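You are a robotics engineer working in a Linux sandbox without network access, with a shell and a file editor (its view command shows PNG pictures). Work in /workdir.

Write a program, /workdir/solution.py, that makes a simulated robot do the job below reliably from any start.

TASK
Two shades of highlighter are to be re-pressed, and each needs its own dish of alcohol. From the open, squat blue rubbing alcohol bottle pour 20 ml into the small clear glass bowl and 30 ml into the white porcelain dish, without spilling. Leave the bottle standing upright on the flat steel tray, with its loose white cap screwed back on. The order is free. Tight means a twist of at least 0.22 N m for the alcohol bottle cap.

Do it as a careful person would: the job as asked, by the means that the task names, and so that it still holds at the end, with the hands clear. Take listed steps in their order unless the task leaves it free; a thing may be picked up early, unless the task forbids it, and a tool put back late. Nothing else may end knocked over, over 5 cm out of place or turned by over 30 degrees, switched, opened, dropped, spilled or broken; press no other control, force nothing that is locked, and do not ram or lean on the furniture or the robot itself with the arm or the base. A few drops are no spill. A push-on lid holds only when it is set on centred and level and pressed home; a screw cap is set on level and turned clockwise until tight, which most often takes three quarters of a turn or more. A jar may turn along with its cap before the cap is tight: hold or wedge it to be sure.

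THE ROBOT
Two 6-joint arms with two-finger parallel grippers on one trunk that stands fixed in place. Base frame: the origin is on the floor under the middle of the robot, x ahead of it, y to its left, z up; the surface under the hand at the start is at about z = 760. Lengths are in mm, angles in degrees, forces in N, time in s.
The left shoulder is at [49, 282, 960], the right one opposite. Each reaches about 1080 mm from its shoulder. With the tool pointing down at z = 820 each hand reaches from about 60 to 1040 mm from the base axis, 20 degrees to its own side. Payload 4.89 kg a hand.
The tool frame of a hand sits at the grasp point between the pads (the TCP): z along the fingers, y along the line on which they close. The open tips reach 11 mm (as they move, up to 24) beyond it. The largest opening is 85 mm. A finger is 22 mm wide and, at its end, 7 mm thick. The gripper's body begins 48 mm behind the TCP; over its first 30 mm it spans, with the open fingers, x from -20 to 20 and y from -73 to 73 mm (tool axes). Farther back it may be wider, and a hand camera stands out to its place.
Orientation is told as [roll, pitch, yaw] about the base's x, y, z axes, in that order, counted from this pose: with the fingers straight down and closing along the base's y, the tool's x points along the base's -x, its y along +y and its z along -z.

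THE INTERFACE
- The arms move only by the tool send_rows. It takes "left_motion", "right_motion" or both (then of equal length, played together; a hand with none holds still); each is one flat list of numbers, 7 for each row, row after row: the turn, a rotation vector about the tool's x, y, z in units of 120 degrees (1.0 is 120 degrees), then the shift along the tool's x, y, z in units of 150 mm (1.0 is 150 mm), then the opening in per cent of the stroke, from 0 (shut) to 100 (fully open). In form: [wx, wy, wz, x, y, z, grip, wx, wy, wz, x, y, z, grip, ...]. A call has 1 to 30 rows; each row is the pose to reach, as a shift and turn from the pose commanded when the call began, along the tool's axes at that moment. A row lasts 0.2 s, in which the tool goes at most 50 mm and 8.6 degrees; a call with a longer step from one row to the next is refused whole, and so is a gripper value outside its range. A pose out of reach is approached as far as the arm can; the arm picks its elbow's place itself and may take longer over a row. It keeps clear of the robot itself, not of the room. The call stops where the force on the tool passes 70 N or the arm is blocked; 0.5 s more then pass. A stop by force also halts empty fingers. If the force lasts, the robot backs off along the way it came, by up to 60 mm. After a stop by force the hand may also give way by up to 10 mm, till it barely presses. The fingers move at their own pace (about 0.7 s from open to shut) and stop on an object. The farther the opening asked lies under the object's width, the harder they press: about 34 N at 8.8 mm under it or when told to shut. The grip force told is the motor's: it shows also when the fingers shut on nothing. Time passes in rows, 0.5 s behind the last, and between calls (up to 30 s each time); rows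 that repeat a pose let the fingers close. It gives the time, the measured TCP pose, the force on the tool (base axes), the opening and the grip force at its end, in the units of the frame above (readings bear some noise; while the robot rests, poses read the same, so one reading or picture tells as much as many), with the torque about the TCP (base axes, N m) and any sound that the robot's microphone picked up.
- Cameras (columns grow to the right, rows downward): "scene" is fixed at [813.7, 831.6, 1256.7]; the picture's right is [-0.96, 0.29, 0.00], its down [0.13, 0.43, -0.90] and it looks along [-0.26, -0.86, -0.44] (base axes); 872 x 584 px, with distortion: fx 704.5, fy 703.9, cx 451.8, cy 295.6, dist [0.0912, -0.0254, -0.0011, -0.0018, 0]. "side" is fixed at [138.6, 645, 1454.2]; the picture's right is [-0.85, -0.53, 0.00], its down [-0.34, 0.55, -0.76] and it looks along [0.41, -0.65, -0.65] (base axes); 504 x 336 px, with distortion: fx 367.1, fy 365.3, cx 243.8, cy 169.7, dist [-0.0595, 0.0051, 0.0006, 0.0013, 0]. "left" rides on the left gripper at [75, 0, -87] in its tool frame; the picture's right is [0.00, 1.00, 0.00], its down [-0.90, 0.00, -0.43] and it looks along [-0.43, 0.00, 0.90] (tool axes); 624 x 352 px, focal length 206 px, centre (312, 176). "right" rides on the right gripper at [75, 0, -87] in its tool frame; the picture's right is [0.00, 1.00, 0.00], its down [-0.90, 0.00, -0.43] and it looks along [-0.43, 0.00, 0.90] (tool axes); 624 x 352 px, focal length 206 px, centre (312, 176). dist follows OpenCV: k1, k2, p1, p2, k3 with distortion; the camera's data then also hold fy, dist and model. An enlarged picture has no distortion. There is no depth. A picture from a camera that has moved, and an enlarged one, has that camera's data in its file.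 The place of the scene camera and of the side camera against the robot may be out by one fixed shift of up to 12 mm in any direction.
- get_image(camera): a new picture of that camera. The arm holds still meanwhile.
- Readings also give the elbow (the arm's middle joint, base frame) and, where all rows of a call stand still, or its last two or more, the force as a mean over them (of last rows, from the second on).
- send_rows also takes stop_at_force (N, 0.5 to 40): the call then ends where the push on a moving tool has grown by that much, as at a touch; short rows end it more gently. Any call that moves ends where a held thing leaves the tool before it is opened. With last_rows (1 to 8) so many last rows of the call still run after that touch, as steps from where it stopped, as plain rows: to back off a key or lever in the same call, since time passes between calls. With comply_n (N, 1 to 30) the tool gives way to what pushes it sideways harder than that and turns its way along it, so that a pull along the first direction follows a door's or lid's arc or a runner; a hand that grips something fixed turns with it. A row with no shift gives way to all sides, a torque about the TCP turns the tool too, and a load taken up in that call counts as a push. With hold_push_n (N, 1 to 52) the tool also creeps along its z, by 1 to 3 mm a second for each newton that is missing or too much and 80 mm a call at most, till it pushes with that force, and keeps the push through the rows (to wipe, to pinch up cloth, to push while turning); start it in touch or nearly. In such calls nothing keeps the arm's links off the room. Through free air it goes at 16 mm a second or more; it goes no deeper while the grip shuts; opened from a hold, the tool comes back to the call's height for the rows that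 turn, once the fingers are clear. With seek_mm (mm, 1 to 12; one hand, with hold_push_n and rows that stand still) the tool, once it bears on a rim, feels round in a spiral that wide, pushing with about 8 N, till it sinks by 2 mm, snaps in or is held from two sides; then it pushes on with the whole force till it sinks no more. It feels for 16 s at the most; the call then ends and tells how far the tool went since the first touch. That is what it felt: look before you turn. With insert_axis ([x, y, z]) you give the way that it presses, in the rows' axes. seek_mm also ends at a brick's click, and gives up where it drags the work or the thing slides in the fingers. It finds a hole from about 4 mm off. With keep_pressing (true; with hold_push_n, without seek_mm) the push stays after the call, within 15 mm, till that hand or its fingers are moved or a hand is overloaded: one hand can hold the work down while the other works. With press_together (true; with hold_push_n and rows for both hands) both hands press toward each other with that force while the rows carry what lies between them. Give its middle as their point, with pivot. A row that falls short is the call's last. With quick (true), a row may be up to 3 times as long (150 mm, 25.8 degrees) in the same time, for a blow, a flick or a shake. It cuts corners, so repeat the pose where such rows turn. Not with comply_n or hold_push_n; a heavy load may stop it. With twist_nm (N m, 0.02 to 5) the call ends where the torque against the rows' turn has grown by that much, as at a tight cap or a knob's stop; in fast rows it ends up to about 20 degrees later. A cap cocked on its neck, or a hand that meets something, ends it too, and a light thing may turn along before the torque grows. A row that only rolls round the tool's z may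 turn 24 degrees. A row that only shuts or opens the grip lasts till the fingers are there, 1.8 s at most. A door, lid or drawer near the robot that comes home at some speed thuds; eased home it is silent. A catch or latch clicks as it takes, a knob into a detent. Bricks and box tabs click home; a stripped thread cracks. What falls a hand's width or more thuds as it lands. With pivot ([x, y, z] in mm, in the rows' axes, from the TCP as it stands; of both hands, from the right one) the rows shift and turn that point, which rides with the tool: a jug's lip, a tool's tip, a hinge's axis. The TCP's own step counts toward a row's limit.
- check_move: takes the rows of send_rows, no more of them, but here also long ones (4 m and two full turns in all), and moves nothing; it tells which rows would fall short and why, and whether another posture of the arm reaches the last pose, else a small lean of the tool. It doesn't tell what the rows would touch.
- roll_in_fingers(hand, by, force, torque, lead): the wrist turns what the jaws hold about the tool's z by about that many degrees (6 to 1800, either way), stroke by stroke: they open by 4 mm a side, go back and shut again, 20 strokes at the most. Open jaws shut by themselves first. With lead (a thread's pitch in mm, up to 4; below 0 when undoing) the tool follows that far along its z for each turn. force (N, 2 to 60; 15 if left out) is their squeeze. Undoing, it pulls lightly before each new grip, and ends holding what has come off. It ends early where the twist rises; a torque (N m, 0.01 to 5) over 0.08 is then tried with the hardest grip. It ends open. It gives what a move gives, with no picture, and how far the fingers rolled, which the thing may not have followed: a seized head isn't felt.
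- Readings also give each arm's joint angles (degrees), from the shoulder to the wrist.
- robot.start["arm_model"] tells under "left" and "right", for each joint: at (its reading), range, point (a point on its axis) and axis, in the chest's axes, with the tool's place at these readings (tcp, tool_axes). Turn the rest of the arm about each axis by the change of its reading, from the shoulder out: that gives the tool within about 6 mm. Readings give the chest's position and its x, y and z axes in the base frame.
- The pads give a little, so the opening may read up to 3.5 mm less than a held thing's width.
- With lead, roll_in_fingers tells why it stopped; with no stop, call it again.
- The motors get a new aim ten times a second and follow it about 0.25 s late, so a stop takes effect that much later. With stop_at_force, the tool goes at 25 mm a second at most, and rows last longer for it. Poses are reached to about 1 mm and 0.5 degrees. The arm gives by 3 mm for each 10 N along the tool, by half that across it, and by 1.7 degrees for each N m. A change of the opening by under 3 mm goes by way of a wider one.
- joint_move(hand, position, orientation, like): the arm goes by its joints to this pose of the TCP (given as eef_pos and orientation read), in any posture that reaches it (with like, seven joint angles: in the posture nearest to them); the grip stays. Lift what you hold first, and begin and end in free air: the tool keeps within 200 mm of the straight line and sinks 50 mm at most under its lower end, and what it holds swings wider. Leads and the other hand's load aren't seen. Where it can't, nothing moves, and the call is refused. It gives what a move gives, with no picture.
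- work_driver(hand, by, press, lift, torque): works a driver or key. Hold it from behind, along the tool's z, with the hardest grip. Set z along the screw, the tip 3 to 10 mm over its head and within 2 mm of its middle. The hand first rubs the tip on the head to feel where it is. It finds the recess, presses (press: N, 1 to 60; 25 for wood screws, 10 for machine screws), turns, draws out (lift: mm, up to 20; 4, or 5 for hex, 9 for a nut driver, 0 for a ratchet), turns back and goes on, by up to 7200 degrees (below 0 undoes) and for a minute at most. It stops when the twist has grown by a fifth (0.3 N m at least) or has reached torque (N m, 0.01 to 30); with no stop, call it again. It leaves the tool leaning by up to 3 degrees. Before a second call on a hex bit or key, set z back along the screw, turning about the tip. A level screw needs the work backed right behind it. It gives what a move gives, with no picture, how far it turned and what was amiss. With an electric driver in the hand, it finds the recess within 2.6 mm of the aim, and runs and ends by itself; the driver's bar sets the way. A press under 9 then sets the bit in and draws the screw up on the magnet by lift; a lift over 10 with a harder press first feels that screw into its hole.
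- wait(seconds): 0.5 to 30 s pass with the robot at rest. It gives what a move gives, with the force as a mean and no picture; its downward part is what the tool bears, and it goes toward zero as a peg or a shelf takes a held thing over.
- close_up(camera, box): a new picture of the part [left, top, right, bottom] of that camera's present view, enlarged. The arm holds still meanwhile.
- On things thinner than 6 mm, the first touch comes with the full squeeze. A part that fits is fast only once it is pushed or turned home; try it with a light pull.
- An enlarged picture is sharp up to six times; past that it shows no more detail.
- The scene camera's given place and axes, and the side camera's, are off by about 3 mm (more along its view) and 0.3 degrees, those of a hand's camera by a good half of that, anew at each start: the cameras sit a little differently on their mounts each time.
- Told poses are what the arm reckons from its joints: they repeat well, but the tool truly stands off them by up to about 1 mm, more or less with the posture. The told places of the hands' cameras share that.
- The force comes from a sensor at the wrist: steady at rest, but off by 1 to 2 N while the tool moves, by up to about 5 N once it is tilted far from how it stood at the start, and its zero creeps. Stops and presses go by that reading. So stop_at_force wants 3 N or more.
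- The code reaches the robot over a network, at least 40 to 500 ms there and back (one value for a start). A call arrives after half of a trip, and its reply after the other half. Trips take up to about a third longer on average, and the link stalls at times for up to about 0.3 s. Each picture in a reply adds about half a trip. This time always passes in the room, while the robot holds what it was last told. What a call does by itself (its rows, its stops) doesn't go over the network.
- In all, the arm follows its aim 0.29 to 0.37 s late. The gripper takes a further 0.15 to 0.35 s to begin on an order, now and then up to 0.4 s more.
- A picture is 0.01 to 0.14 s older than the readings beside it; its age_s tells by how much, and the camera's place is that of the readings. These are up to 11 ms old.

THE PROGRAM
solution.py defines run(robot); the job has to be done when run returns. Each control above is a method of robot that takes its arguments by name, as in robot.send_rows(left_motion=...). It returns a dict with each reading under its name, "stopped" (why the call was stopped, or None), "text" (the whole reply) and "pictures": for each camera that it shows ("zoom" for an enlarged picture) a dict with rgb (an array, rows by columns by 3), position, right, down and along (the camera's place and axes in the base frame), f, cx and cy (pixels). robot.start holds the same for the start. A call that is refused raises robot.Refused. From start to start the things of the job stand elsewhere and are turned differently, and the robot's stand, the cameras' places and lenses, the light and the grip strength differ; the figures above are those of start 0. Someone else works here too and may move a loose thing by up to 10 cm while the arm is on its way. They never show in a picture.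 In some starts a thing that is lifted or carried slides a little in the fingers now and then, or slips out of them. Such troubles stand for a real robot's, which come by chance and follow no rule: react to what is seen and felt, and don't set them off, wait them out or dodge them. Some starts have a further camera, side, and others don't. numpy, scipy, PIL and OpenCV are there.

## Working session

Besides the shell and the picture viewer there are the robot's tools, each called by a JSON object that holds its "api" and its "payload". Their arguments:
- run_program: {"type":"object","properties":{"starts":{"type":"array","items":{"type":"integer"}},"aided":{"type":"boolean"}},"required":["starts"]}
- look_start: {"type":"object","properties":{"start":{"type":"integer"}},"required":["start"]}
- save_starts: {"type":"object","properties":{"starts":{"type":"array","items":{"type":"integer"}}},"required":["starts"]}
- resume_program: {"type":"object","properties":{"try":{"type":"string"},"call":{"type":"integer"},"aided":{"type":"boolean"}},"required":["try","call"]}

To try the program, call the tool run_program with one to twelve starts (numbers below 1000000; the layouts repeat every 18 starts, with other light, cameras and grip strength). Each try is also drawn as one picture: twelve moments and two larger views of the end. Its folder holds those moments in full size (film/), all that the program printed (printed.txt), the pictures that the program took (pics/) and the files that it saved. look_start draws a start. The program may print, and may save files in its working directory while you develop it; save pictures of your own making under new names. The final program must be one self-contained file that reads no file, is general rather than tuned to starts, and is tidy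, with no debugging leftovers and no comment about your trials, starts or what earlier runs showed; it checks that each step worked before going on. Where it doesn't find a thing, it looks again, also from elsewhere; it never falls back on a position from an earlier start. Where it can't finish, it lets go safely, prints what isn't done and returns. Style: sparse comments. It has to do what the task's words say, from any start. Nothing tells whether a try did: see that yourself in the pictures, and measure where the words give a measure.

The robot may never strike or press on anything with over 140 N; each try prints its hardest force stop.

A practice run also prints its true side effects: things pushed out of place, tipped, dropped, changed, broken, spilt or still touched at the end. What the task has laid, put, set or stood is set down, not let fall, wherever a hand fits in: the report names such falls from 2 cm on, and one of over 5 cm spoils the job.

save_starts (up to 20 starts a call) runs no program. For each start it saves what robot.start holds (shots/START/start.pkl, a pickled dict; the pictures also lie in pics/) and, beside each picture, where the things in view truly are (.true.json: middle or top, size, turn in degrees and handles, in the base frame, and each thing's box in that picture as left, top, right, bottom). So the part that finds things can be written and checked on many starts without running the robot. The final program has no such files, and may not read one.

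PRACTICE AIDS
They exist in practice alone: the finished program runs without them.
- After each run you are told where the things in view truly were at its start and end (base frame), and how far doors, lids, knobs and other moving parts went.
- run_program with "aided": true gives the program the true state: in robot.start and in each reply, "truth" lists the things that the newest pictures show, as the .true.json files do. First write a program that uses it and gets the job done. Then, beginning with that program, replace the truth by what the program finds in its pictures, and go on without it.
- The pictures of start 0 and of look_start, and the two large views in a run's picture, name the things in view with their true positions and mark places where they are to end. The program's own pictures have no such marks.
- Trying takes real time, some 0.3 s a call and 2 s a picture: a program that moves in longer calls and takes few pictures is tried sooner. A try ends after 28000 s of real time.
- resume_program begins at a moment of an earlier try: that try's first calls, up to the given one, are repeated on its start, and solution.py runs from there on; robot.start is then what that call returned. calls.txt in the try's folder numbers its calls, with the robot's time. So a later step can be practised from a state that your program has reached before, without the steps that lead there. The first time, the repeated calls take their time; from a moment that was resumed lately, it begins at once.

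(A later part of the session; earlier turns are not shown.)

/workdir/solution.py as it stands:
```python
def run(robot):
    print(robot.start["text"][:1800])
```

```bash
cd /workdir && ls && cat mk.sh && wc -l p_*.py
```

```text
__pycache__
a1.py
a2.py
a3.py
a4.py
base.py
d_aid.py
d_cal.py
d_log.py
d_test.py
dev.py
e1.py
e2.py
e3.py
e4.py
e5.py
e6.py
kin.py
lib.py
lib0.py
mk.sh
mock.py
mont.py
old
p_core.py
p_fit.py
p_job.py
p_plan.py
p_pour.py
p_see.py
p_things.py
pics
runs
shots
solution.py
start0
tmp
#!/bin/bash
cd /workdir; cat "$@" > solution.py; python3 -m py_compile solution.py && wc -l solution.py
  245 p_core.py
   49 p_fit.py
  539 p_job.py
  163 p_plan.py
   42 p_pour.py
  253 p_see.py
   18 p_things.py
 1309 total
```

```bash
cd /workdir && ./mk.sh p_core.py p_things.py p_plan.py p_fit.py p_see.py p_pour.py p_job.py && cmp solution.py old/final_018.py; sed -n 1,420p solution.py
```

```text
1309 solution.py
"""Pour two measures of alcohol, screw the cap on and stand the bottle on the tray."""

from collections import namedtuple
from itertools import islice, product

import cv2
import numpy as np
from scipy import ndimage
from scipy.optimize import least_squares
from scipy.spatial.transform import Rotation

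# Lengths in mm, angles in degrees, volumes in ml.
TABLE = 760.0
UP = np.array([0.0, 0.0, 1.0])
TOOL_DOWN = np.diag([-1.0, 1.0, -1.0])
CAMERA_AT = np.array([75.0, 0.0, -87.0])
CAMERA_PITCH = 25.5


class Trouble(Exception):
    pass


# ---------------------------------------------------------------- geometry

def unit(v):
    v = np.asarray(v, float)
    return v / np.maximum(np.linalg.norm(v, axis=-1, keepdims=True), 1e-9)


def turn(axis, degrees):
    return Rotation.from_rotvec(unit(axis) * np.radians(degrees)).as_matrix()


def heading(azimuth):
    return np.array([np.cos(np.radians(azimuth)), np.sin(np.radians(azimuth)), 0.0])


def azimuth_of(v):
    return np.degrees(np.arctan2(v[1], v[0]))


def angle_between(a, b):
    return np.degrees(np.arccos(np.clip(unit(a) @ unit(b), -1, 1)))


def at_height(p, z):
    return np.array([p[0], p[1], z], float)


def apart(a, b):
    return np.hypot(a[0] - b[0], a[1] - b[1])


def ring(centre, radius, angles, axis=UP):
    """Points of a circle; angles count from the direction nearest to +x."""
    second = unit(np.cross(axis, [1.0, 0.0, 0.0] if abs(axis[0]) < 0.99 else -UP))
    a = np.radians(angles)[:, None]
    return centre + radius * (np.cos(a) * np.cross(second, axis) + np.sin(a) * second)


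def straight(start, end, mm, degrees):
    (p0, r0), (p1, r1) = start, end
    swing = Rotation.from_matrix(r1 @ r0.T).as_rotvec()
    steps = max(np.linalg.norm(p1 - p0) / mm, np.degrees(np.linalg.norm(swing)) / degrees, 1)
    n = int(np.ceil(steps - 1e-9))
    return [(p0 + (p1 - p0) * s, Rotation.from_rotvec(swing * s).as_matrix() @ r0)
            for s in np.arange(1, n + 1) / n]


# ---------------------------------------------------------------- arms

class Arm:
    def __init__(self, robot, name):
        self.robot, self.name = robot, name
        self.side = 1 if name == "left" else -1
        model = robot.start["arm_model"][name]
        points, axes = np.array(model["point"]), np.array(model["axis"])
        self.base = np.array(robot.start["chest position"]) + points[0]
        self.upper = np.linalg.norm(np.cross(points[3] - points[1], axes[1]))
        self.fore = np.linalg.norm(np.cross(points[4] - points[3], axes[1]))
        self.offset = abs((points[5] - points[0]) @ axes[1])
        self.wrist = abs((points[6] - points[5]) @ axes[5])
        self.hand = (np.array(model["tcp"]) - points[5]) @ np.array(model["tool_axes"])[2]
        self.limits = np.array(model["range"])[[0, 1, 3, 4, 5, 6]]
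        self.view = robot.start["pictures"][name]
        self.lens_at, self.balance = lens_place(self.view), white_balance(self.view)
        self.reply = robot.start
        self.aim = self.pose
        self.grip = min(100.0, self.width / 0.85)

    def reading(self, key):
        return np.array(self.reply[f"{self.name}_{key}"], float)

    @property
    def pose(self):
        turned = Rotation.from_euler("xyz", self.reading("orientation"), degrees=True)
        return self.reading("eef_pos"), turned.as_matrix() @ TOOL_DOWN

    @property
    def width(self):
        return float(self.reading("gripper_width"))

    @property
    def flipped(self):
        return self.reading("joint angles")[5] < 0

    def holds(self, size):
        return -6 < self.width - size < 2

    def joints(self, p, r, flipped):
        """Elbow-up joint angles for poses, and the reach that is left."""
        def dot(a, b):
            return (a * b).sum(-1)

        x, z = r[..., 0], r[..., 2]
        sign = -1 if flipped else 1
        centre = p - self.hand * z - self.base
        out = np.maximum(np.hypot(centre[..., 0], centre[..., 1]), self.offset + 1e-6)
        pan = np.arctan2(centre[..., 1], centre[..., 0]) + self.side * np.arcsin(self.offset / out)
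        ahead = np.stack([np.cos(pan), np.sin(pan), 0 * pan], -1)
        across = np.cross(UP, ahead)
        link = sign * unit(np.cross(z, across))
        knee = centre - self.wrist * link
        far, high = dot(knee, ahead), knee[..., 2]
        a, b = self.upper, self.fore
        elbow = np.arccos(np.clip((far ** 2 + high ** 2 - a * a - b * b) / (2 * a * b), -1, 1))
        lift = np.arctan2(far, high) - np.arctan2(b * np.sin(elbow), a + b * np.cos(elbow))
        pitch = lift + elbow + np.pi / 2 - np.arctan2(dot(link, ahead), link[..., 2])
        low = np.radians(self.limits[3].mean()) - np.pi
        pitch = (pitch - low) % (2 * np.pi) + low
        yaw = sign * np.arccos(np.clip(-self.side * dot(z, across), -1, 1))
        roll = self.side * np.arctan2(dot(np.cross(link, x), z), -dot(link, x))
        angles = np.degrees(np.stack([-self.side * pan, lift, elbow, pitch, yaw, roll], -1))
        return angles, a + b - np.hypot(far, high)

    def strain(self, poses, flipped, margin=4.0):
        """Small for easy poses, infinite for those the arm can't take."""
        q, spare = self.joints(np.array([p for p, _ in poses]), np.array([r for _, r in poses]), flipped)
        room = np.minimum(q - self.limits[:, 0], self.limits[:, 1] - q)
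        bend, elbow = np.abs(np.abs(q[:, 4]) - 90).max(), q[:, 2].max()
        if min(spare.min(), room.min() - 1, 72 - bend, 156 - elbow) < margin:
            return np.inf
        return (bend / 45) ** 2 + 20 / spare.min() + max(elbow - 135, 0) / 10

    def play(self, poses, grip=None, **options):
        """Run through the poses; returns why it stopped, or None."""
        if grip is not None:
            self.grip = grip
        for first in range(0, len(poses), 30):
            part = poses[first:first + 30]
            origin, axes = self.aim
            rows = []
            for p, r in part:
                rows += list(Rotation.from_matrix(axes.T @ r).as_rotvec(degrees=True) / 120)
                rows += list(axes.T @ (p - origin) / 150) + [self.grip]
            motion = {f"{self.name}_motion": [float(v) for v in rows]}
            self.reply = self.robot.send_rows(**motion, **options)
            short = "out of reach" in self.reply["text"]
            self.aim = part[-1]
            if self.reply["stopped"] or short or "hold_push_n" in options:
                self.aim = self.pose
            if self.reply["stopped"] or short:
                return self.reply["stopped"] or "out of reach"
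        return None

    def follow(self, poses, mm=45.0, degrees=8.2, **options):
        """Through the poses, with further ones between those that lie far apart."""
        rows = [step for a, b in zip([self.aim] + poses, poses) for step in straight(a, b, mm, degrees)]
        why = self.play(rows, **options)
        if why:
            raise Trouble(f"the {self.name} arm was stopped: {why}")

    def go(self, p, r=None, mm=40.0, degrees=8.0, rest=0, **options):
        end = (np.asarray(p, float), self.aim[1] if r is None else r)
        return self.play(straight(self.aim, end, mm, degrees) + [end] * rest, **options)

    def shift(self, by, **options):
        return self.go(self.aim[0] + by, **options)

    def travel(self, p, r=None, **options):
        why = self.go(p, r, **options)
        if why:
            raise Trouble(f"the {self.name} arm was stopped: {why}")

    def trim(self, p, r):
        """Take out what is left between a pose and the measured one."""
        self.aim = self.pose
        return self.go(p, r, rest=1)

    def fingers(self, opening):
        self.play([self.aim] * 3, grip=float(np.clip(opening / 0.85, 0, 100)))

    def repose(self, p, r, flipped):
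        q, _ = self.joints(p, r, flipped)
        angles = Rotation.from_matrix(r @ TOOL_DOWN).as_euler("xyz", degrees=True)
        self.reply = self.robot.joint_move(
            hand=self.name, position=p.tolist(), orientation=angles.tolist(),
            like=np.insert(q, 2, 0.0).tolist())
        self.aim = self.pose

    def placed(self, pic):
        p, r = self.pose
        return dict(pic, position=p + r @ self.lens_at, rgb=pic["rgb"] * self.balance)

    def picture(self):
        return self.placed(self.robot.get_image(camera=self.name)["pictures"][self.name])

    def close_up(self, centre, radius, axis=UP):
        """An enlarged picture that holds a circle."""
        size = np.array(self.view["rgb"].shape[1::-1])
        circle = ring(centre, radius, np.arange(0, 360, 20), axis)
        seen = project(self.placed(aimed(self.view, self.pose[1])), circle)
        low, high = np.clip(seen.min(0), 0, size), np.clip(seen.max(0), 0, size)
        half = size / 2 * np.clip(((high - low) / size).max(), 1 / 6, 1)
        middle = np.clip((low + high) / 2, half, size - half)
        box = [int(round(v)) for v in (*(middle - half), *(middle + half))]
        return self.placed(self.robot.close_up(camera=self.name, box=box)["pictures"]["zoom"])


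# ---------------------------------------------------------------- pictures

def aimed(pic, tool_axes):
    lens = tool_axes @ turn([0, 1, 0], -CAMERA_PITCH)
    return dict(pic, right=lens[:, 1], down=-lens[:, 0], along=lens[:, 2])


def project(pic, points):
    v = np.asarray(points, float) - pic["position"]
    depth = np.maximum(v @ pic["along"], 1e-3)
    x, y = v @ pic["right"] / depth, v @ pic["down"] / depth
    return np.stack([pic["cx"] + pic["f"] * x, pic["cy"] + pic["f"] * y], -1) - 0.5


def sample(image, pixels):
    """Image values at the pixels; NaN outside the picture."""
    pixels = np.clip(pixels, -9, 9999).astype(np.float32)
    flat = pixels.reshape(-1, pixels.shape[-2], 2)
    values = cv2.remap(image.astype(np.float32), flat[..., 0], flat[..., 1], cv2.INTER_LINEAR,
                       borderMode=cv2.BORDER_CONSTANT, borderValue=(np.nan,) * 3)
    return values.reshape(pixels.shape[:-1] + image.shape[2:])


def log_colour(pic, blur=0.8):
    return np.log(cv2.GaussianBlur(pic["rgb"].astype(np.float32), (0, 0), blur) + 8)


# ---------------------------------------------------------------- the things

# sure: the score from which a thing counts as seen. floor: the lowest the hand goes beside a vessel.
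Thing = namedtuple("Thing", "name radius top sure dose floor", defaults=(None, None))
BOTTLE = Thing("bottle", radius=38.4, top=TABLE + 103, sure=0.15)
CAP = Thing("cap", radius=17.0, top=TABLE + 16, sure=0.55)
TRAY = Thing("tray", radius=102.0, top=TABLE + 9, sure=0.68)
DISH = Thing("dish", radius=40.1, top=TABLE + 31, sure=0.3, dose=30.0, floor=TABLE + 8)
BOWL = Thing("bowl", radius=30.9, top=TABLE + 39, sure=0.23, dose=20.0, floor=TABLE + 27)

BOTTLE_HEIGHT, MOUTH_RADIUS, NECK_RADIUS = 103.0, 12.6, 14.0
BOTTLE_DEPTHS = [0, 16, 18, 36, 43, 100, 103]
BOTTLE_RADII = [14, 14, 17, 34.5, 38.4, 38.4, 35]
TRAY_SIZE, TRAY_FLOOR = np.array([170.0, 110.0]), TABLE + 1
FINGER_EDGES = np.array([[(9.3, 43.5, 10), (9.3, 48, 10)], [(6, 42.6, 10.9), (-6, 42.6, 10.9)],
                         [(-10.6, 42.6, 3), (-10.6, 42.6, -21)]])


# ---------------------------------------------------------------- planning

GRASP_HEIGHT, GRASP_PITCH, GRASP_SHORT = 46.0, 15.0, 2.0
CARRY = TABLE + 185  # height of the mouth on the way
LOOK_TILT, READY_TILT, FULL_TILT = 60.0, 75.0, 97.0

Stance = namedtuple("Stance", "azimuth lean cost")
NO_STANCE = Stance(0, 0, np.inf)


class Hold:
    """The bottle in the hand: its mouth and its axes (ahead, left, up) in the tool frame."""

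    def __init__(self, pitch=GRASP_PITCH, mouth=None):
        self.pitch = pitch
        self.axes = turn([0, 1, 0], pitch) @ np.array([[0.0, 0, 1], [0, -1, 0], [1, 0, 0]])
        self.plain = self.axes @ [GRASP_SHORT, 0, BOTTLE_HEIGHT - GRASP_HEIGHT]
        self.mouth = self.plain if mouth is None else mouth

    @property
    def slid(self):
        return np.linalg.norm(self.mouth - self.plain)

    def for_standing(self):
        """The same foot, but never a hand so flat that it would meet the table."""
        steeper = Hold(max(self.pitch, GRASP_PITCH - 1))
        return Hold(steeper.pitch, self.mouth + BOTTLE_HEIGHT * (steeper.axes - self.axes)[:, 2])


def hand_outline():
    """Points on the open hand and the wrist, in the tool frame."""
    corners = [(11, 45, 14), (11, 50, -20), (14, 68, -26), (14, 73, -50), (14, 73, -92)]
    finger = np.concatenate([np.linspace(a, b, 5) for a, b in zip(corners, corners[1:])])
    parts = [finger * [x, y, 1] for x in (-1, 1) for y in (-1, 1)]
    parts.append([(x, y, z) for x, z in ((-55, -84), (-55, -121), (87, -84), (96, -107))
                  for y in (-20, 20)])
    for radius, z in ((38, -102), (38, -150), (38, -195), (58, -242)):
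        parts.append(ring(np.array([0, 0, z]), radius, np.arange(0, 360, 30)))
    return np.concatenate(parts)


HAND = hand_outline()
BOTTLE_POINTS = np.concatenate([
    ring(-depth * UP, np.interp(depth, BOTTLE_DEPTHS, BOTTLE_RADII), np.arange(0, 360, 15))
    for depth in np.linspace(0, BOTTLE_HEIGHT, 24)])


def upright_pose(hold, mouth, azimuth):
    r = turn(UP, azimuth) @ hold.axes.T
    return mouth - r @ hold.mouth, r


def tilted_pose(hold, lip, stance, tilt):
    way = heading(stance.azimuth + stance.lean)
    tip = turn(np.cross(UP, way), tilt)
    r = tip @ turn(UP, stance.azimuth) @ hold.axes.T
    return lip - tip @ way * MOUTH_RADIUS - r @ hold.mouth, r


def load_points(hold, pose):
    p, r = pose
    return p + np.concatenate([HAND, hold.mouth + BOTTLE_POINTS @ hold.axes.T]) @ r.T


def lip_height(hold, stance, tilt, vessel, floor):
    """The lowest lip that keeps hand and bottle over the vessel's rim and over the floor."""
    points = load_points(hold, tilted_pose(hold, np.zeros(3), stance, tilt))
    near = np.hypot(points[:, 0], points[:, 1]) < vessel.radius + 12
    return (np.where(near, max(vessel.top, floor), floor) + 6 - points[:, 2]).max()


def way_to_look(hold, place, stance):
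    """From upright at carrying height to a tilt at which the hand's camera sees the vessel."""
    poses = []
    for tilt in np.linspace(0, LOOK_TILT, 13):
        left = 1 - tilt / LOOK_TILT
        height = max(lip_height(hold, stance, tilt, BOWL, TABLE + 62), CARRY - tilt)
        lip = at_height(place, height) - (15 + 60 * left) * heading(stance.azimuth)
        poses.append(tilted_pose(hold, lip, stance, tilt))
    return poses


def pouring_pose(hold, place, stance, vessel, tilt):
    """The lip stays short of the middle, since the stream falls ahead of it."""
    lip = at_height(place, lip_height(hold, stance, tilt, vessel, vessel.floor))
    return tilted_pose(hold, lip - 5 * heading(stance.azimuth + stance.lean), stance, tilt)


def azimuths_toward(arm, place):
    return azimuth_of(place[:2] - arm.base[:2]) + np.arange(-64, 65, 8)


def best_stance(arm, hold, place, vessel, crowding):
    best = NO_STANCE
    for lean in (70, -70, 60, -60, 80, -80, 90, -90):
        for azimuth in azimuths_toward(arm, place):
            stance = Stance(azimuth, lean, 0)
            poses = [pouring_pose(hold, place, stance, vessel, t) for t in (READY_TILT, FULL_TILT)]
            cost = arm.strain(poses, True) + abs(abs(lean) - 70) / 5
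            if np.isfinite(cost):
                cost += crowding(load_points(hold, poses[0]), vessel)
            if cost < best.cost and np.isfinite(arm.strain(way_to_look(hold, place, stance), True)):
                best = Stance(azimuth, lean, cost)
    return best


def hover_pose(place, azimuth, higher=0.0):
    """Where the open hand looks at the standing bottle."""
    return upright_pose(Hold(), at_height(place, BOTTLE.top + 90 + higher) - 100 * heading(azimuth), azimuth)


def sides(arm, hold, place, crowding):
    """The stances from which to take the bottle at a place, or to leave it there."""
    for azimuth in azimuths_toward(arm, place):
        p, r = upright_pose(hold, at_height(place, BOTTLE.top), azimuth)
        back = p - 55 * heading(azimuth)
        cost = arm.strain([(p, r), (back, r), (p + (CARRY - BOTTLE.top) * UP, r),
                           hover_pose(place, azimuth), hover_pose(place, azimuth, 60)], True)
        if np.isfinite(cost):
            swept = np.concatenate([point + HAND @ r.T for point in np.linspace(p, back, 4)])
            yield Stance(azimuth, 0, cost + crowding(swept, BOTTLE))


def best_side(arm, hold, place, crowding):
    return min(sides(arm, hold, place, crowding), key=lambda side: side.cost, default=NO_STANCE)


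def down_pose(p, azimuth):
    """Fingers straight down, the camera on the side of that azimuth."""
    return np.asarray(p, float), turn(UP, azimuth + 180) @ TOOL_DOWN


def leaning_pose(p, lean):
    return np.asarray(p, float), turn([0, 1, 0], -lean) @ TOOL_DOWN


def swing(arm, hold, mouth, azimuth):
    """Upright poses that take the bottle round the shoulder to a place."""
    def polar(point, facing):
        out = point - arm.base
        pan = azimuth_of(out)
        return np.array([np.hypot(out[0], out[1]), pan, point[2], (facing - pan + 180) % 360 - 180])

    p, r = arm.aim
    first, last = polar(p + r @ hold.mouth, azimuth_of(r @ hold.axes[:, 0])), polar(mouth, azimuth)
    change = last - first
    length = np.linalg.norm([change[0], np.radians(change[1]) * max(first[0], last[0]), change[2]])
    n = int(np.ceil(max(length / 36, abs(change[1] + change[3]) / 6.5))) + 2
    steps = np.cumsum(np.minimum(np.minimum(np.arange(n), np.arange(n)[::-1]) + 1, 3))
    poses = []
    for out, pan, z, aside in first + change * (steps / steps[-1])[:, None]:
        poses.append(upright_pose(hold, at_height(arm.base + out * heading(pan), z), pan + aside))
    return poses
```

```bash
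cd /workdir && sed -n 420,770p solution.py
```

```text
def glide(arm, p, azimuth):
    """A straight way for the downward hand, turning as its wrist allows."""
    q = [arm.joints(*pose, False)[0] for pose in (arm.aim, down_pose(p, azimuth))]
    turned = arm.side * ((q[1] - q[0]) @ [-1, 0, 0, 0, 0, 1])
    n = int(np.ceil(max(np.linalg.norm(p - arm.aim[0]) / 40, abs(turned) / 8, 1)))
    return [down_pose(p + (arm.aim[0] - p) * s, azimuth - turned * s) for s in np.linspace(1, 0, n + 1)[1:]]


# ---------------------------------------------------------------- seeing

def brightness(pic, blur=0.8):
    return log_colour(pic, blur).mean(2)


def normals_of(pixels):
    """Outward normals of a closed convex curve."""
    along = unit(np.roll(pixels, -1, 0) - np.roll(pixels, 1, 0))
    normals = along[:, ::-1] * [1, -1]
    return normals * np.sign((normals * (pixels - pixels.mean(0))).sum())


def circle_outline(pic, centre, axis, radius):
    pixels = project(pic, ring(centre, radius, np.arange(0, 360, 3), axis))
    return pixels, normals_of(pixels)


def falls(feature, pixels, normals, reach):
    """How steeply the feature falls outward, at offsets along each normal."""
    offsets = np.arange(-reach, reach + 0.25, 0.5)
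    strips = sample(feature, pixels[:, None] + offsets[:, None] * normals[:, None])
    return offsets, np.nan_to_num(-np.gradient(strips, 0.5, axis=1))


def fit_outline(feature, outline, guess, reaches, least=0.02):
    """Moves outline(params) onto the edges. Returns the params and the share of points that fit."""
    params = np.array(guess, float)
    for reach in reaches:
        pixels, normals = outline(params)
        offsets, fall = falls(feature, pixels, normals, reach)
        rows, at = np.arange(len(fall)), fall[:, 1:-1].argmax(1) + 1
        before, peak, after = fall[rows, at - 1], fall[rows, at], fall[rows, at + 1]
        nudge = np.clip(0.25 * (after - before) / np.maximum(2 * peak - before - after, 1e-9), -0.5, 0.5)
        edges = pixels + (offsets[at] + nudge)[:, None] * normals
        seen = peak > least
        if seen.sum() < 10:
            return params, 0.0

        def misses(q):
            return ((outline(q)[0] - edges) * normals).sum(1)[seen]

        for loss in ("soft_l1", "cauchy"):
            params = least_squares(misses, params, loss=loss, f_scale=max(reach / 8, 0.4), max_nfev=12).x
    return params, (np.abs(misses(params)) < max(reach / 3, 1)).sum() / len(seen)


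BENCH = (240, -620), (1140, 620)
TABLE_TINT = np.array([0.22, 0.0, -0.15])


def paleness(pic):
    """High on white, lower on the brown table, in shadow and on coloured things."""
    colour = log_colour(pic)
    return colour[..., 1] - 2.5 * np.abs(colour[..., 0] - colour[..., 1] + 0.02)


def redness(pic, blur=1.0):
    colour = log_colour(pic, blur)
    return colour[..., 0] - colour[..., 1]


def white_balance(pic):
    """The gains that take a camera's colour cast out, from the brown table."""
    colour = log_colour(pic).reshape(-1, 3)
    tint = colour - colour[:, 1:2]
    brown = (np.abs(tint - TABLE_TINT) < 0.12).all(1)
    return np.exp(TABLE_TINT - np.median(tint[brown], 0)) if brown.mean() > 0.03 else np.ones(3)


def lens_place(pic):
    """The hand camera's place in the tool frame, from the outline of the open fingertips."""
    def outline(place):
        view = dict(aimed(pic, np.eye(3)), position=place)
        pixels, normals = [], []
        for mirror in ([1, 1, 1], [1, -1, 1]):
            inside = project(view, np.multiply(mirror, [0, 47, -8]))
            for ends in FINGER_EDGES * mirror:
                edge = project(view, np.linspace(*ends, 12))
                normal = unit(edge[-1] - edge[0])[::-1] * [1, -1]
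                pixels.append(edge)
                normals.append(np.tile(normal * np.sign(normal @ (edge[0] - inside)), (12, 1)))
        return np.concatenate(pixels), np.concatenate(normals)

    darkness = -np.sqrt(cv2.GaussianBlur(pic["rgb"].astype(np.float32), (0, 0), 0.6).mean(2)) / 8
    place, share = fit_outline(darkness, outline, CAMERA_AT, (7, 3, 2))
    return place if share > 0.7 else CAMERA_AT


def above_fingers(pic):
    return dict(pic, rgb=pic["rgb"][:205])


class Area:
    """A grid on the table, on which pictures are laid as if seen from above."""

    def __init__(self, low, high, cell):
        self.low, self.cell = np.array(low[:2], float), cell
        self.x, self.y = np.meshgrid(*[np.arange(low[i], high[i], cell) for i in (0, 1)], indexing="ij")

    @classmethod
    def around(cls, place, reach, cell=2.0):
        return cls(place[:2] - reach, place[:2] + reach, cell)

    def view(self, pic, image, z):
        return sample(image, project(pic, np.stack([self.x, self.y, np.full_like(self.x, z)], -1)))

    def at(self, grid, points):
        cells = np.clip(((points[:, :2] - self.low) / self.cell).round(), 0, np.array(grid.shape) - 1)
        return grid[tuple(cells.astype(int).T)]

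    def offsets(self, reach):
        steps = np.arange(-int(reach / self.cell), int(reach / self.cell) + 1) * self.cell
        return np.meshgrid(steps, steps, indexing="ij")

    def sectors(self, inner, outer, count):
        x, y = self.offsets(outer)
        which = (np.arctan2(y, x) / (2 * np.pi) * count).round() % count
        return [(np.hypot(x, y) >= inner) & (np.hypot(x, y) <= outer) & (which == k) for k in range(count)]

    def peaks(self, score, z):
        """Places and their scores, the best first."""
        while True:
            at = np.unravel_index(score.argmax(), score.shape)
            yield np.array([self.x[at], self.y[at], z]), score[at]
            score = np.where(np.hypot(self.x - self.x[at], self.y - self.y[at]) < 40, -1, score)


def mean_over(image, mask):
    """The mean under the mask at each cell; NaN where little of it is seen."""
    kernel = (mask / mask.sum()).astype(np.float32)
    total, seen = [cv2.filter2D(part.astype(np.float32), -1, kernel, borderType=cv2.BORDER_CONSTANT)
                   for part in (np.nan_to_num(image), np.isfinite(image))]
    return np.where(seen > 0.6, total / np.maximum(seen, 0.6), np.nan)


def weak_third(parts):
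    return np.sort(np.nan_to_num(parts), 0)[1:len(parts) // 3 + 1].mean(0)


def bottle_score(pic, area, thing):
    colour = log_colour(pic)
    teal = (np.clip((colour[..., 1] - colour[..., 0] - 0.09) / 0.07, 0, 1)
            * np.clip((0.13 - np.abs(colour[..., 1] - colour[..., 2])) / 0.05, 0, 1))
    body, neck = [area.view(pic, teal, thing.top - depth) for depth in (40, 2)]
    inside = weak_third([mean_over(body, s) for s in area.sectors(8, 28, 9)])
    outside, beside = [np.nan_to_num([mean_over(level, s) for s in area.sectors(*band, 9)]).mean(0)
                       for level, band in ((body, (44, 52)), (neck, (18, 30)))]
    middle = mean_over(neck, area.sectors(0, 13, 1)[0])
    return inside * (1 - outside) * (0.2 + 0.8 * middle) * (1 - 0.7 * beside)


def white_disc_score(pic, area, thing):
    pale, r = area.view(pic, paleness(pic), thing.top), thing.radius
    bands = zip(area.sectors(r - 7, r - 1, 12), area.sectors(r + 2, r + 8, 12))
    return weak_third([mean_over(pale, a) - mean_over(pale, b) for a, b in bands])


def glass_rim_score(pic, area, thing):
    dx, dy = np.gradient(area.view(pic, brightness(pic, 0.6), thing.top - 1), area.cell)
    power = dx * dx + dy * dy + 0.012 ** 2
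    twice = (dx * dx - dy * dy) / power, 2 * dx * dy / power
    parts = []
    for k, sector in enumerate(area.sectors(thing.radius - 5, thing.radius + 1, 18)):
        angle = np.radians(40 * k)
        parts.append(mean_over(twice[0] * np.cos(angle) + twice[1] * np.sin(angle), sector))
    return np.sort(np.nan_to_num(parts), 0)[1:14].mean(0) * clearness(pic, area, thing)


def clearness(pic, area, thing):
    """1 where the inside of a ring looks like what lies around it, down to 0 on a solid thing."""
    colour, r = area.view(pic, log_colour(pic), thing.top), thing.radius
    changes = [np.linalg.norm(mean_over(colour, a) - mean_over(colour, b), axis=-1)
               for a, b in zip(area.sectors(6, r - 10, 8), area.sectors(r + 3, r + 11, 8))]
    return np.clip((0.75 - np.sort(np.nan_to_num(changes), 0)[4]) / 0.35, 0, 1)


def off_table(pics, area, z):
    """From 0 on the bare brown top to 1 on other things, by most of the views."""
    views = []
    for pic in pics:
        light = brightness(pic)
        grey = np.where(light > np.median(light) - 0.7, np.clip((0.15 - redness(pic)) / 0.09, 0, 1), np.nan)
        views.append(area.view(pic, grey, z))
    return np.ma.median(np.ma.masked_invalid(views), 0).filled(np.nan)


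def tray_score(pics, area):
    covered = off_table(pics, area, TRAY.top - 3)
    x, y = area.offsets(115)
    scores = []
    for yaw in range(0, 180, 5):
        u, v = np.tensordot(turn(UP, -yaw)[:2, :2], [x, y], 1)
        beyond = np.maximum(np.abs(u) - TRAY_SIZE[0] / 2, np.abs(v) - TRAY_SIZE[1] / 2)
        which = np.floor(np.arctan2(v / TRAY_SIZE[1], u / TRAY_SIZE[0]) / np.pi * 4) % 8
        parts = [mean_over(covered, (which == k) & (np.abs(beyond + 7) < 5))
                 - mean_over(covered, (which == k) & (np.abs(beyond - 7) < 5)) for k in range(8)]
        scores.append(np.nan_to_num(parts).mean(0) * np.nan_to_num(mean_over(covered, beyond < -4)) ** 2)
    return np.max(scores, 0)


def on_tray(pic, place):
    """Whether there is steel, not table, round the near side of the bottle's foot."""
    angles = azimuth_of(pic["position"] - place) + np.arange(-100, 101, 4)
    around = [ring(at_height(place, TRAY_FLOOR), BOTTLE.radius + gap, angles) for gap in (4, 6, 8)]
    return (sample(redness(pic), project(pic, np.array(around))) > 0.14).mean() < 0.25


def spot(thing, pics, near=None, reach=125.0):
    """Where the pictures may show a thing, near a place or anywhere: places and scores, the best first."""
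    cell = {TRAY: 4.0, BOTTLE: 3.0}.get(thing, 2.0 if near is None else 1.0)
    area = Area(*BENCH, cell) if near is None else Area.around(near, reach + thing.radius + 16, cell)
    if thing is TRAY:
        score = tray_score(pics, area)
    else:
        scorer = {BOTTLE: bottle_score, BOWL: glass_rim_score}.get(thing, white_disc_score)
        score = np.sort(np.nan_to_num([scorer(pic, area, thing) for pic in pics]), 0)[-2:].mean(0)
    if near is not None:
        score[np.hypot(area.x - near[0], area.y - near[1]) > reach] = -1
    return area.peaks(score, thing.top)


def pixels_per_mm(pic, place):
    return pic["f"] / ((place - pic["position"]) @ pic["along"])


def fit_circle(pic, feature, centre, axis, radius, reaches):
    """A circle's middle and axis from a guess, and the share of its edge that fits."""
    first = unit(np.cross(axis, pic["right"]))
    tips = np.radians([first, np.cross(first, axis)])

    def posed(q):
        return centre + q[:3], unit(axis + q[3:] @ tips)

    q, share = fit_outline(feature, lambda q: circle_outline(pic, *posed(q), radius), np.zeros(5),
                           np.array(reaches) * pixels_per_mm(pic, centre) + 1, least=0.01)
    return (*posed(q), share)


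def fit_mouth(pic, centre, axis):
    """The bottle's mouth, from the edge of the dark opening anywhere in a close-up."""
    colour, scale = log_colour(pic, 1.0), pixels_per_mm(pic, centre)
    red = colour[..., 0] - colour[..., 1]
    foreign = ndimage.maximum_filter(np.maximum(red + 0.1, 0), 1 + 2 * int(scale / 5))
    light = colour[..., 1] - 6 * foreign
    shrink = max(scale / 2.5, 1)
    small, teal = [cv2.resize(part, None, fx=1 / shrink, fy=1 / shrink, interpolation=cv2.INTER_AREA)
                   for part in (light, np.clip((-0.03 - red) / 0.07, 0, 1))]

    def moved(image, by):
        return cv2.warpAffine(image, np.c_[np.eye(2), -by / shrink], image.shape[::-1])

    guesses = []
    for nearer, pitch in product((0.88, 0.94, 1.0, 1.06, 1.12), (-16, -8, 0, 8, 16)):
        place = pic["position"] + (centre - pic["position"]) * nearer
        facing = turn(pic["right"], pitch) @ axis
        pixels, normals = circle_outline(pic, place, facing, MOUTH_RADIUS)
        middle, score = pixels.mean(0), 0
        for point, mm in zip(pixels[::3] - middle, normals[::3] * scale):
            step = np.clip(moved(small, point + 0.45 * mm) - moved(small, point - 0.9 * mm), -0.1, 0.25)
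            score += step * moved(teal, point - 0.5 * mm) * moved(teal, point + 0.3 * mm)
        at = (np.array(np.unravel_index(score.argmax(), score.shape))[::-1] + 0.5) * shrink - 0.5
        place = place + (at - middle) @ [pic["right"], pic["down"]] * nearer / scale
        guesses.append((score.max(), place, facing))
    guesses.sort(key=lambda guess: -guess[0])
    fits = [fit_circle(pic, -light, *guess[1:], MOUTH_RADIUS, (0.8, 0.5, 0.3)) for guess in guesses[:3]]
    return max(fits, key=lambda fit: fit[2])


def covered_depth(pic, mouth):
    """How far below the mouth the cap hides the near side of the neck."""
    angles = azimuth_of(pic["position"] - mouth) + np.arange(-20, 21, 4)
    depths = np.arange(0, 16, 0.5)
    neck = np.array([ring(mouth - depth * UP, NECK_RADIUS, angles) for depth in depths])
    blue = (sample(redness(pic), project(pic, neck)) < -0.08).mean(1) > 0.5
    return depths[blue.argmax()] if blue.any() else depths[-1]


def fit_rim(pic, vessel, place):
    """A vessel's middle and apparent size from the far side of its rim, and the share that fits."""
    colour, centre, radius = log_colour(pic), at_height(place, vessel.top), vessel.radius
    angles = azimuth_of(centre - pic["position"]) + np.arange(-120, 121.0)
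    ways = ring(np.zeros(3), 1, angles)
    for reach in (4.0, 2.0, 1.2):
        offsets = np.arange(-reach, reach + 2.6, 0.125)
        strips = sample(colour, project(pic, centre - UP + (radius + offsets)[:, None] * ways[:, None]))
        seen = ndimage.minimum_filter1d(np.isfinite(strips).all((1, 2)), 13)
        strips = ndimage.gaussian_filter1d(np.nan_to_num(strips), 3, axis=0)
        edge = np.log(np.linalg.norm(np.gradient(strips, 0.125, axis=1), axis=2) + 0.04)
        outermost = edge[:, :-20] - ndimage.uniform_filter1d(edge, 15, axis=1)[:, 13:-7]
        seen &= outermost.max(1) > 0.4
        if seen.sum() < 60:
            return centre, 1.0, 0.0
        found, change = offsets[outermost.argmax(1)][seen], np.zeros(3)
        effects = np.c_[ways[seen, :2], np.full(seen.sum(), float(reach < 4))]
        for loss in ("soft_l1", "cauchy"):
            change = least_squares(lambda q: effects @ q - found, change, loss=loss, f_scale=0.3).x
        centre, radius = centre + [*change[:2], 0], radius + change[2]
    share = (np.abs(effects @ change - found) < 0.6).sum() / len(angles)
    return centre, radius / vessel.radius, share if abs(radius - vessel.radius) < 2.2 else 0.0


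# ---------------------------------------------------------------- the liquid

# The inside of the vessels: depths under the rim, and the radii there.
INSIDE = {DISH: ([1, 11, 12.7, 14.5, 16.7, 18.7, 20.7, 24, 26, 27],
                 [37.3, 34.6, 34.2, 33.5, 32.3, 31.2, 29.9, 26.8, 22, 14]),
          BOWL: ([1, 9, 11.5, 14, 16, 18, 20.5, 23, 26, 29, 30.5],
                 [26, 24.3, 23.8, 23.3, 22.7, 22, 20.8, 19.3, 16.7, 12, 6])}


def pool_volume(pic, vessel, centre, size):
    """The volume under the level at which the bluish pool meets the far wall."""
    depths = np.arange(INSIDE[vessel][0][-1], 2, -0.05)
    radii = np.interp(depths, *INSIDE[vessel])
    ways = ring(np.zeros(3), 1, azimuth_of(centre - pic["position"]) + np.arange(-80, 81, 2))[:, None]
    blueness = log_colour(pic, 0.7) @ [-1, 0, 1]
    wall = centre + size * (radii[:, None] * ways - depths[:, None] * UP)
    inner, outer = [sample(blueness, project(pic, wall + by * ways)) for by in (-0.45, 0.45)]
    step = np.sort(np.nan_to_num(inner - outer), 0)[16:56].mean(0)
    level = ndimage.gaussian_filter1d(step, 3).argmax()
    return np.pi * (radii[:level] ** 2).sum() * 0.05 / 1000 if step[level] > 0.03 else 0.0


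class Flow:
    """The tilt at which the bottle is about to run, learnt anew from each pour."""

    ML_PER_DEGREE = 5.5
    PROMPT = 0.56  # the part of the liquid over the lip that one pour lets out

    def __init__(self):
        self.onset = 81.0

    def ready_tilt(self):
        return self.onset - 7

    def tilts_for(self, volume):
        ready, top = self.ready_tilt(), self.onset + volume / (self.PROMPT * self.ML_PER_DEGREE)
        return [ready, *np.linspace(ready, top, 8), *[top] * 10, *np.linspace(top, ready, 4)[1:], *[ready] * 7]

    def learn(self, top, volume):
        self.onset = top - max(volume, 0) * (1 / self.PROMPT - 1) / self.ML_PER_DEGREE
```

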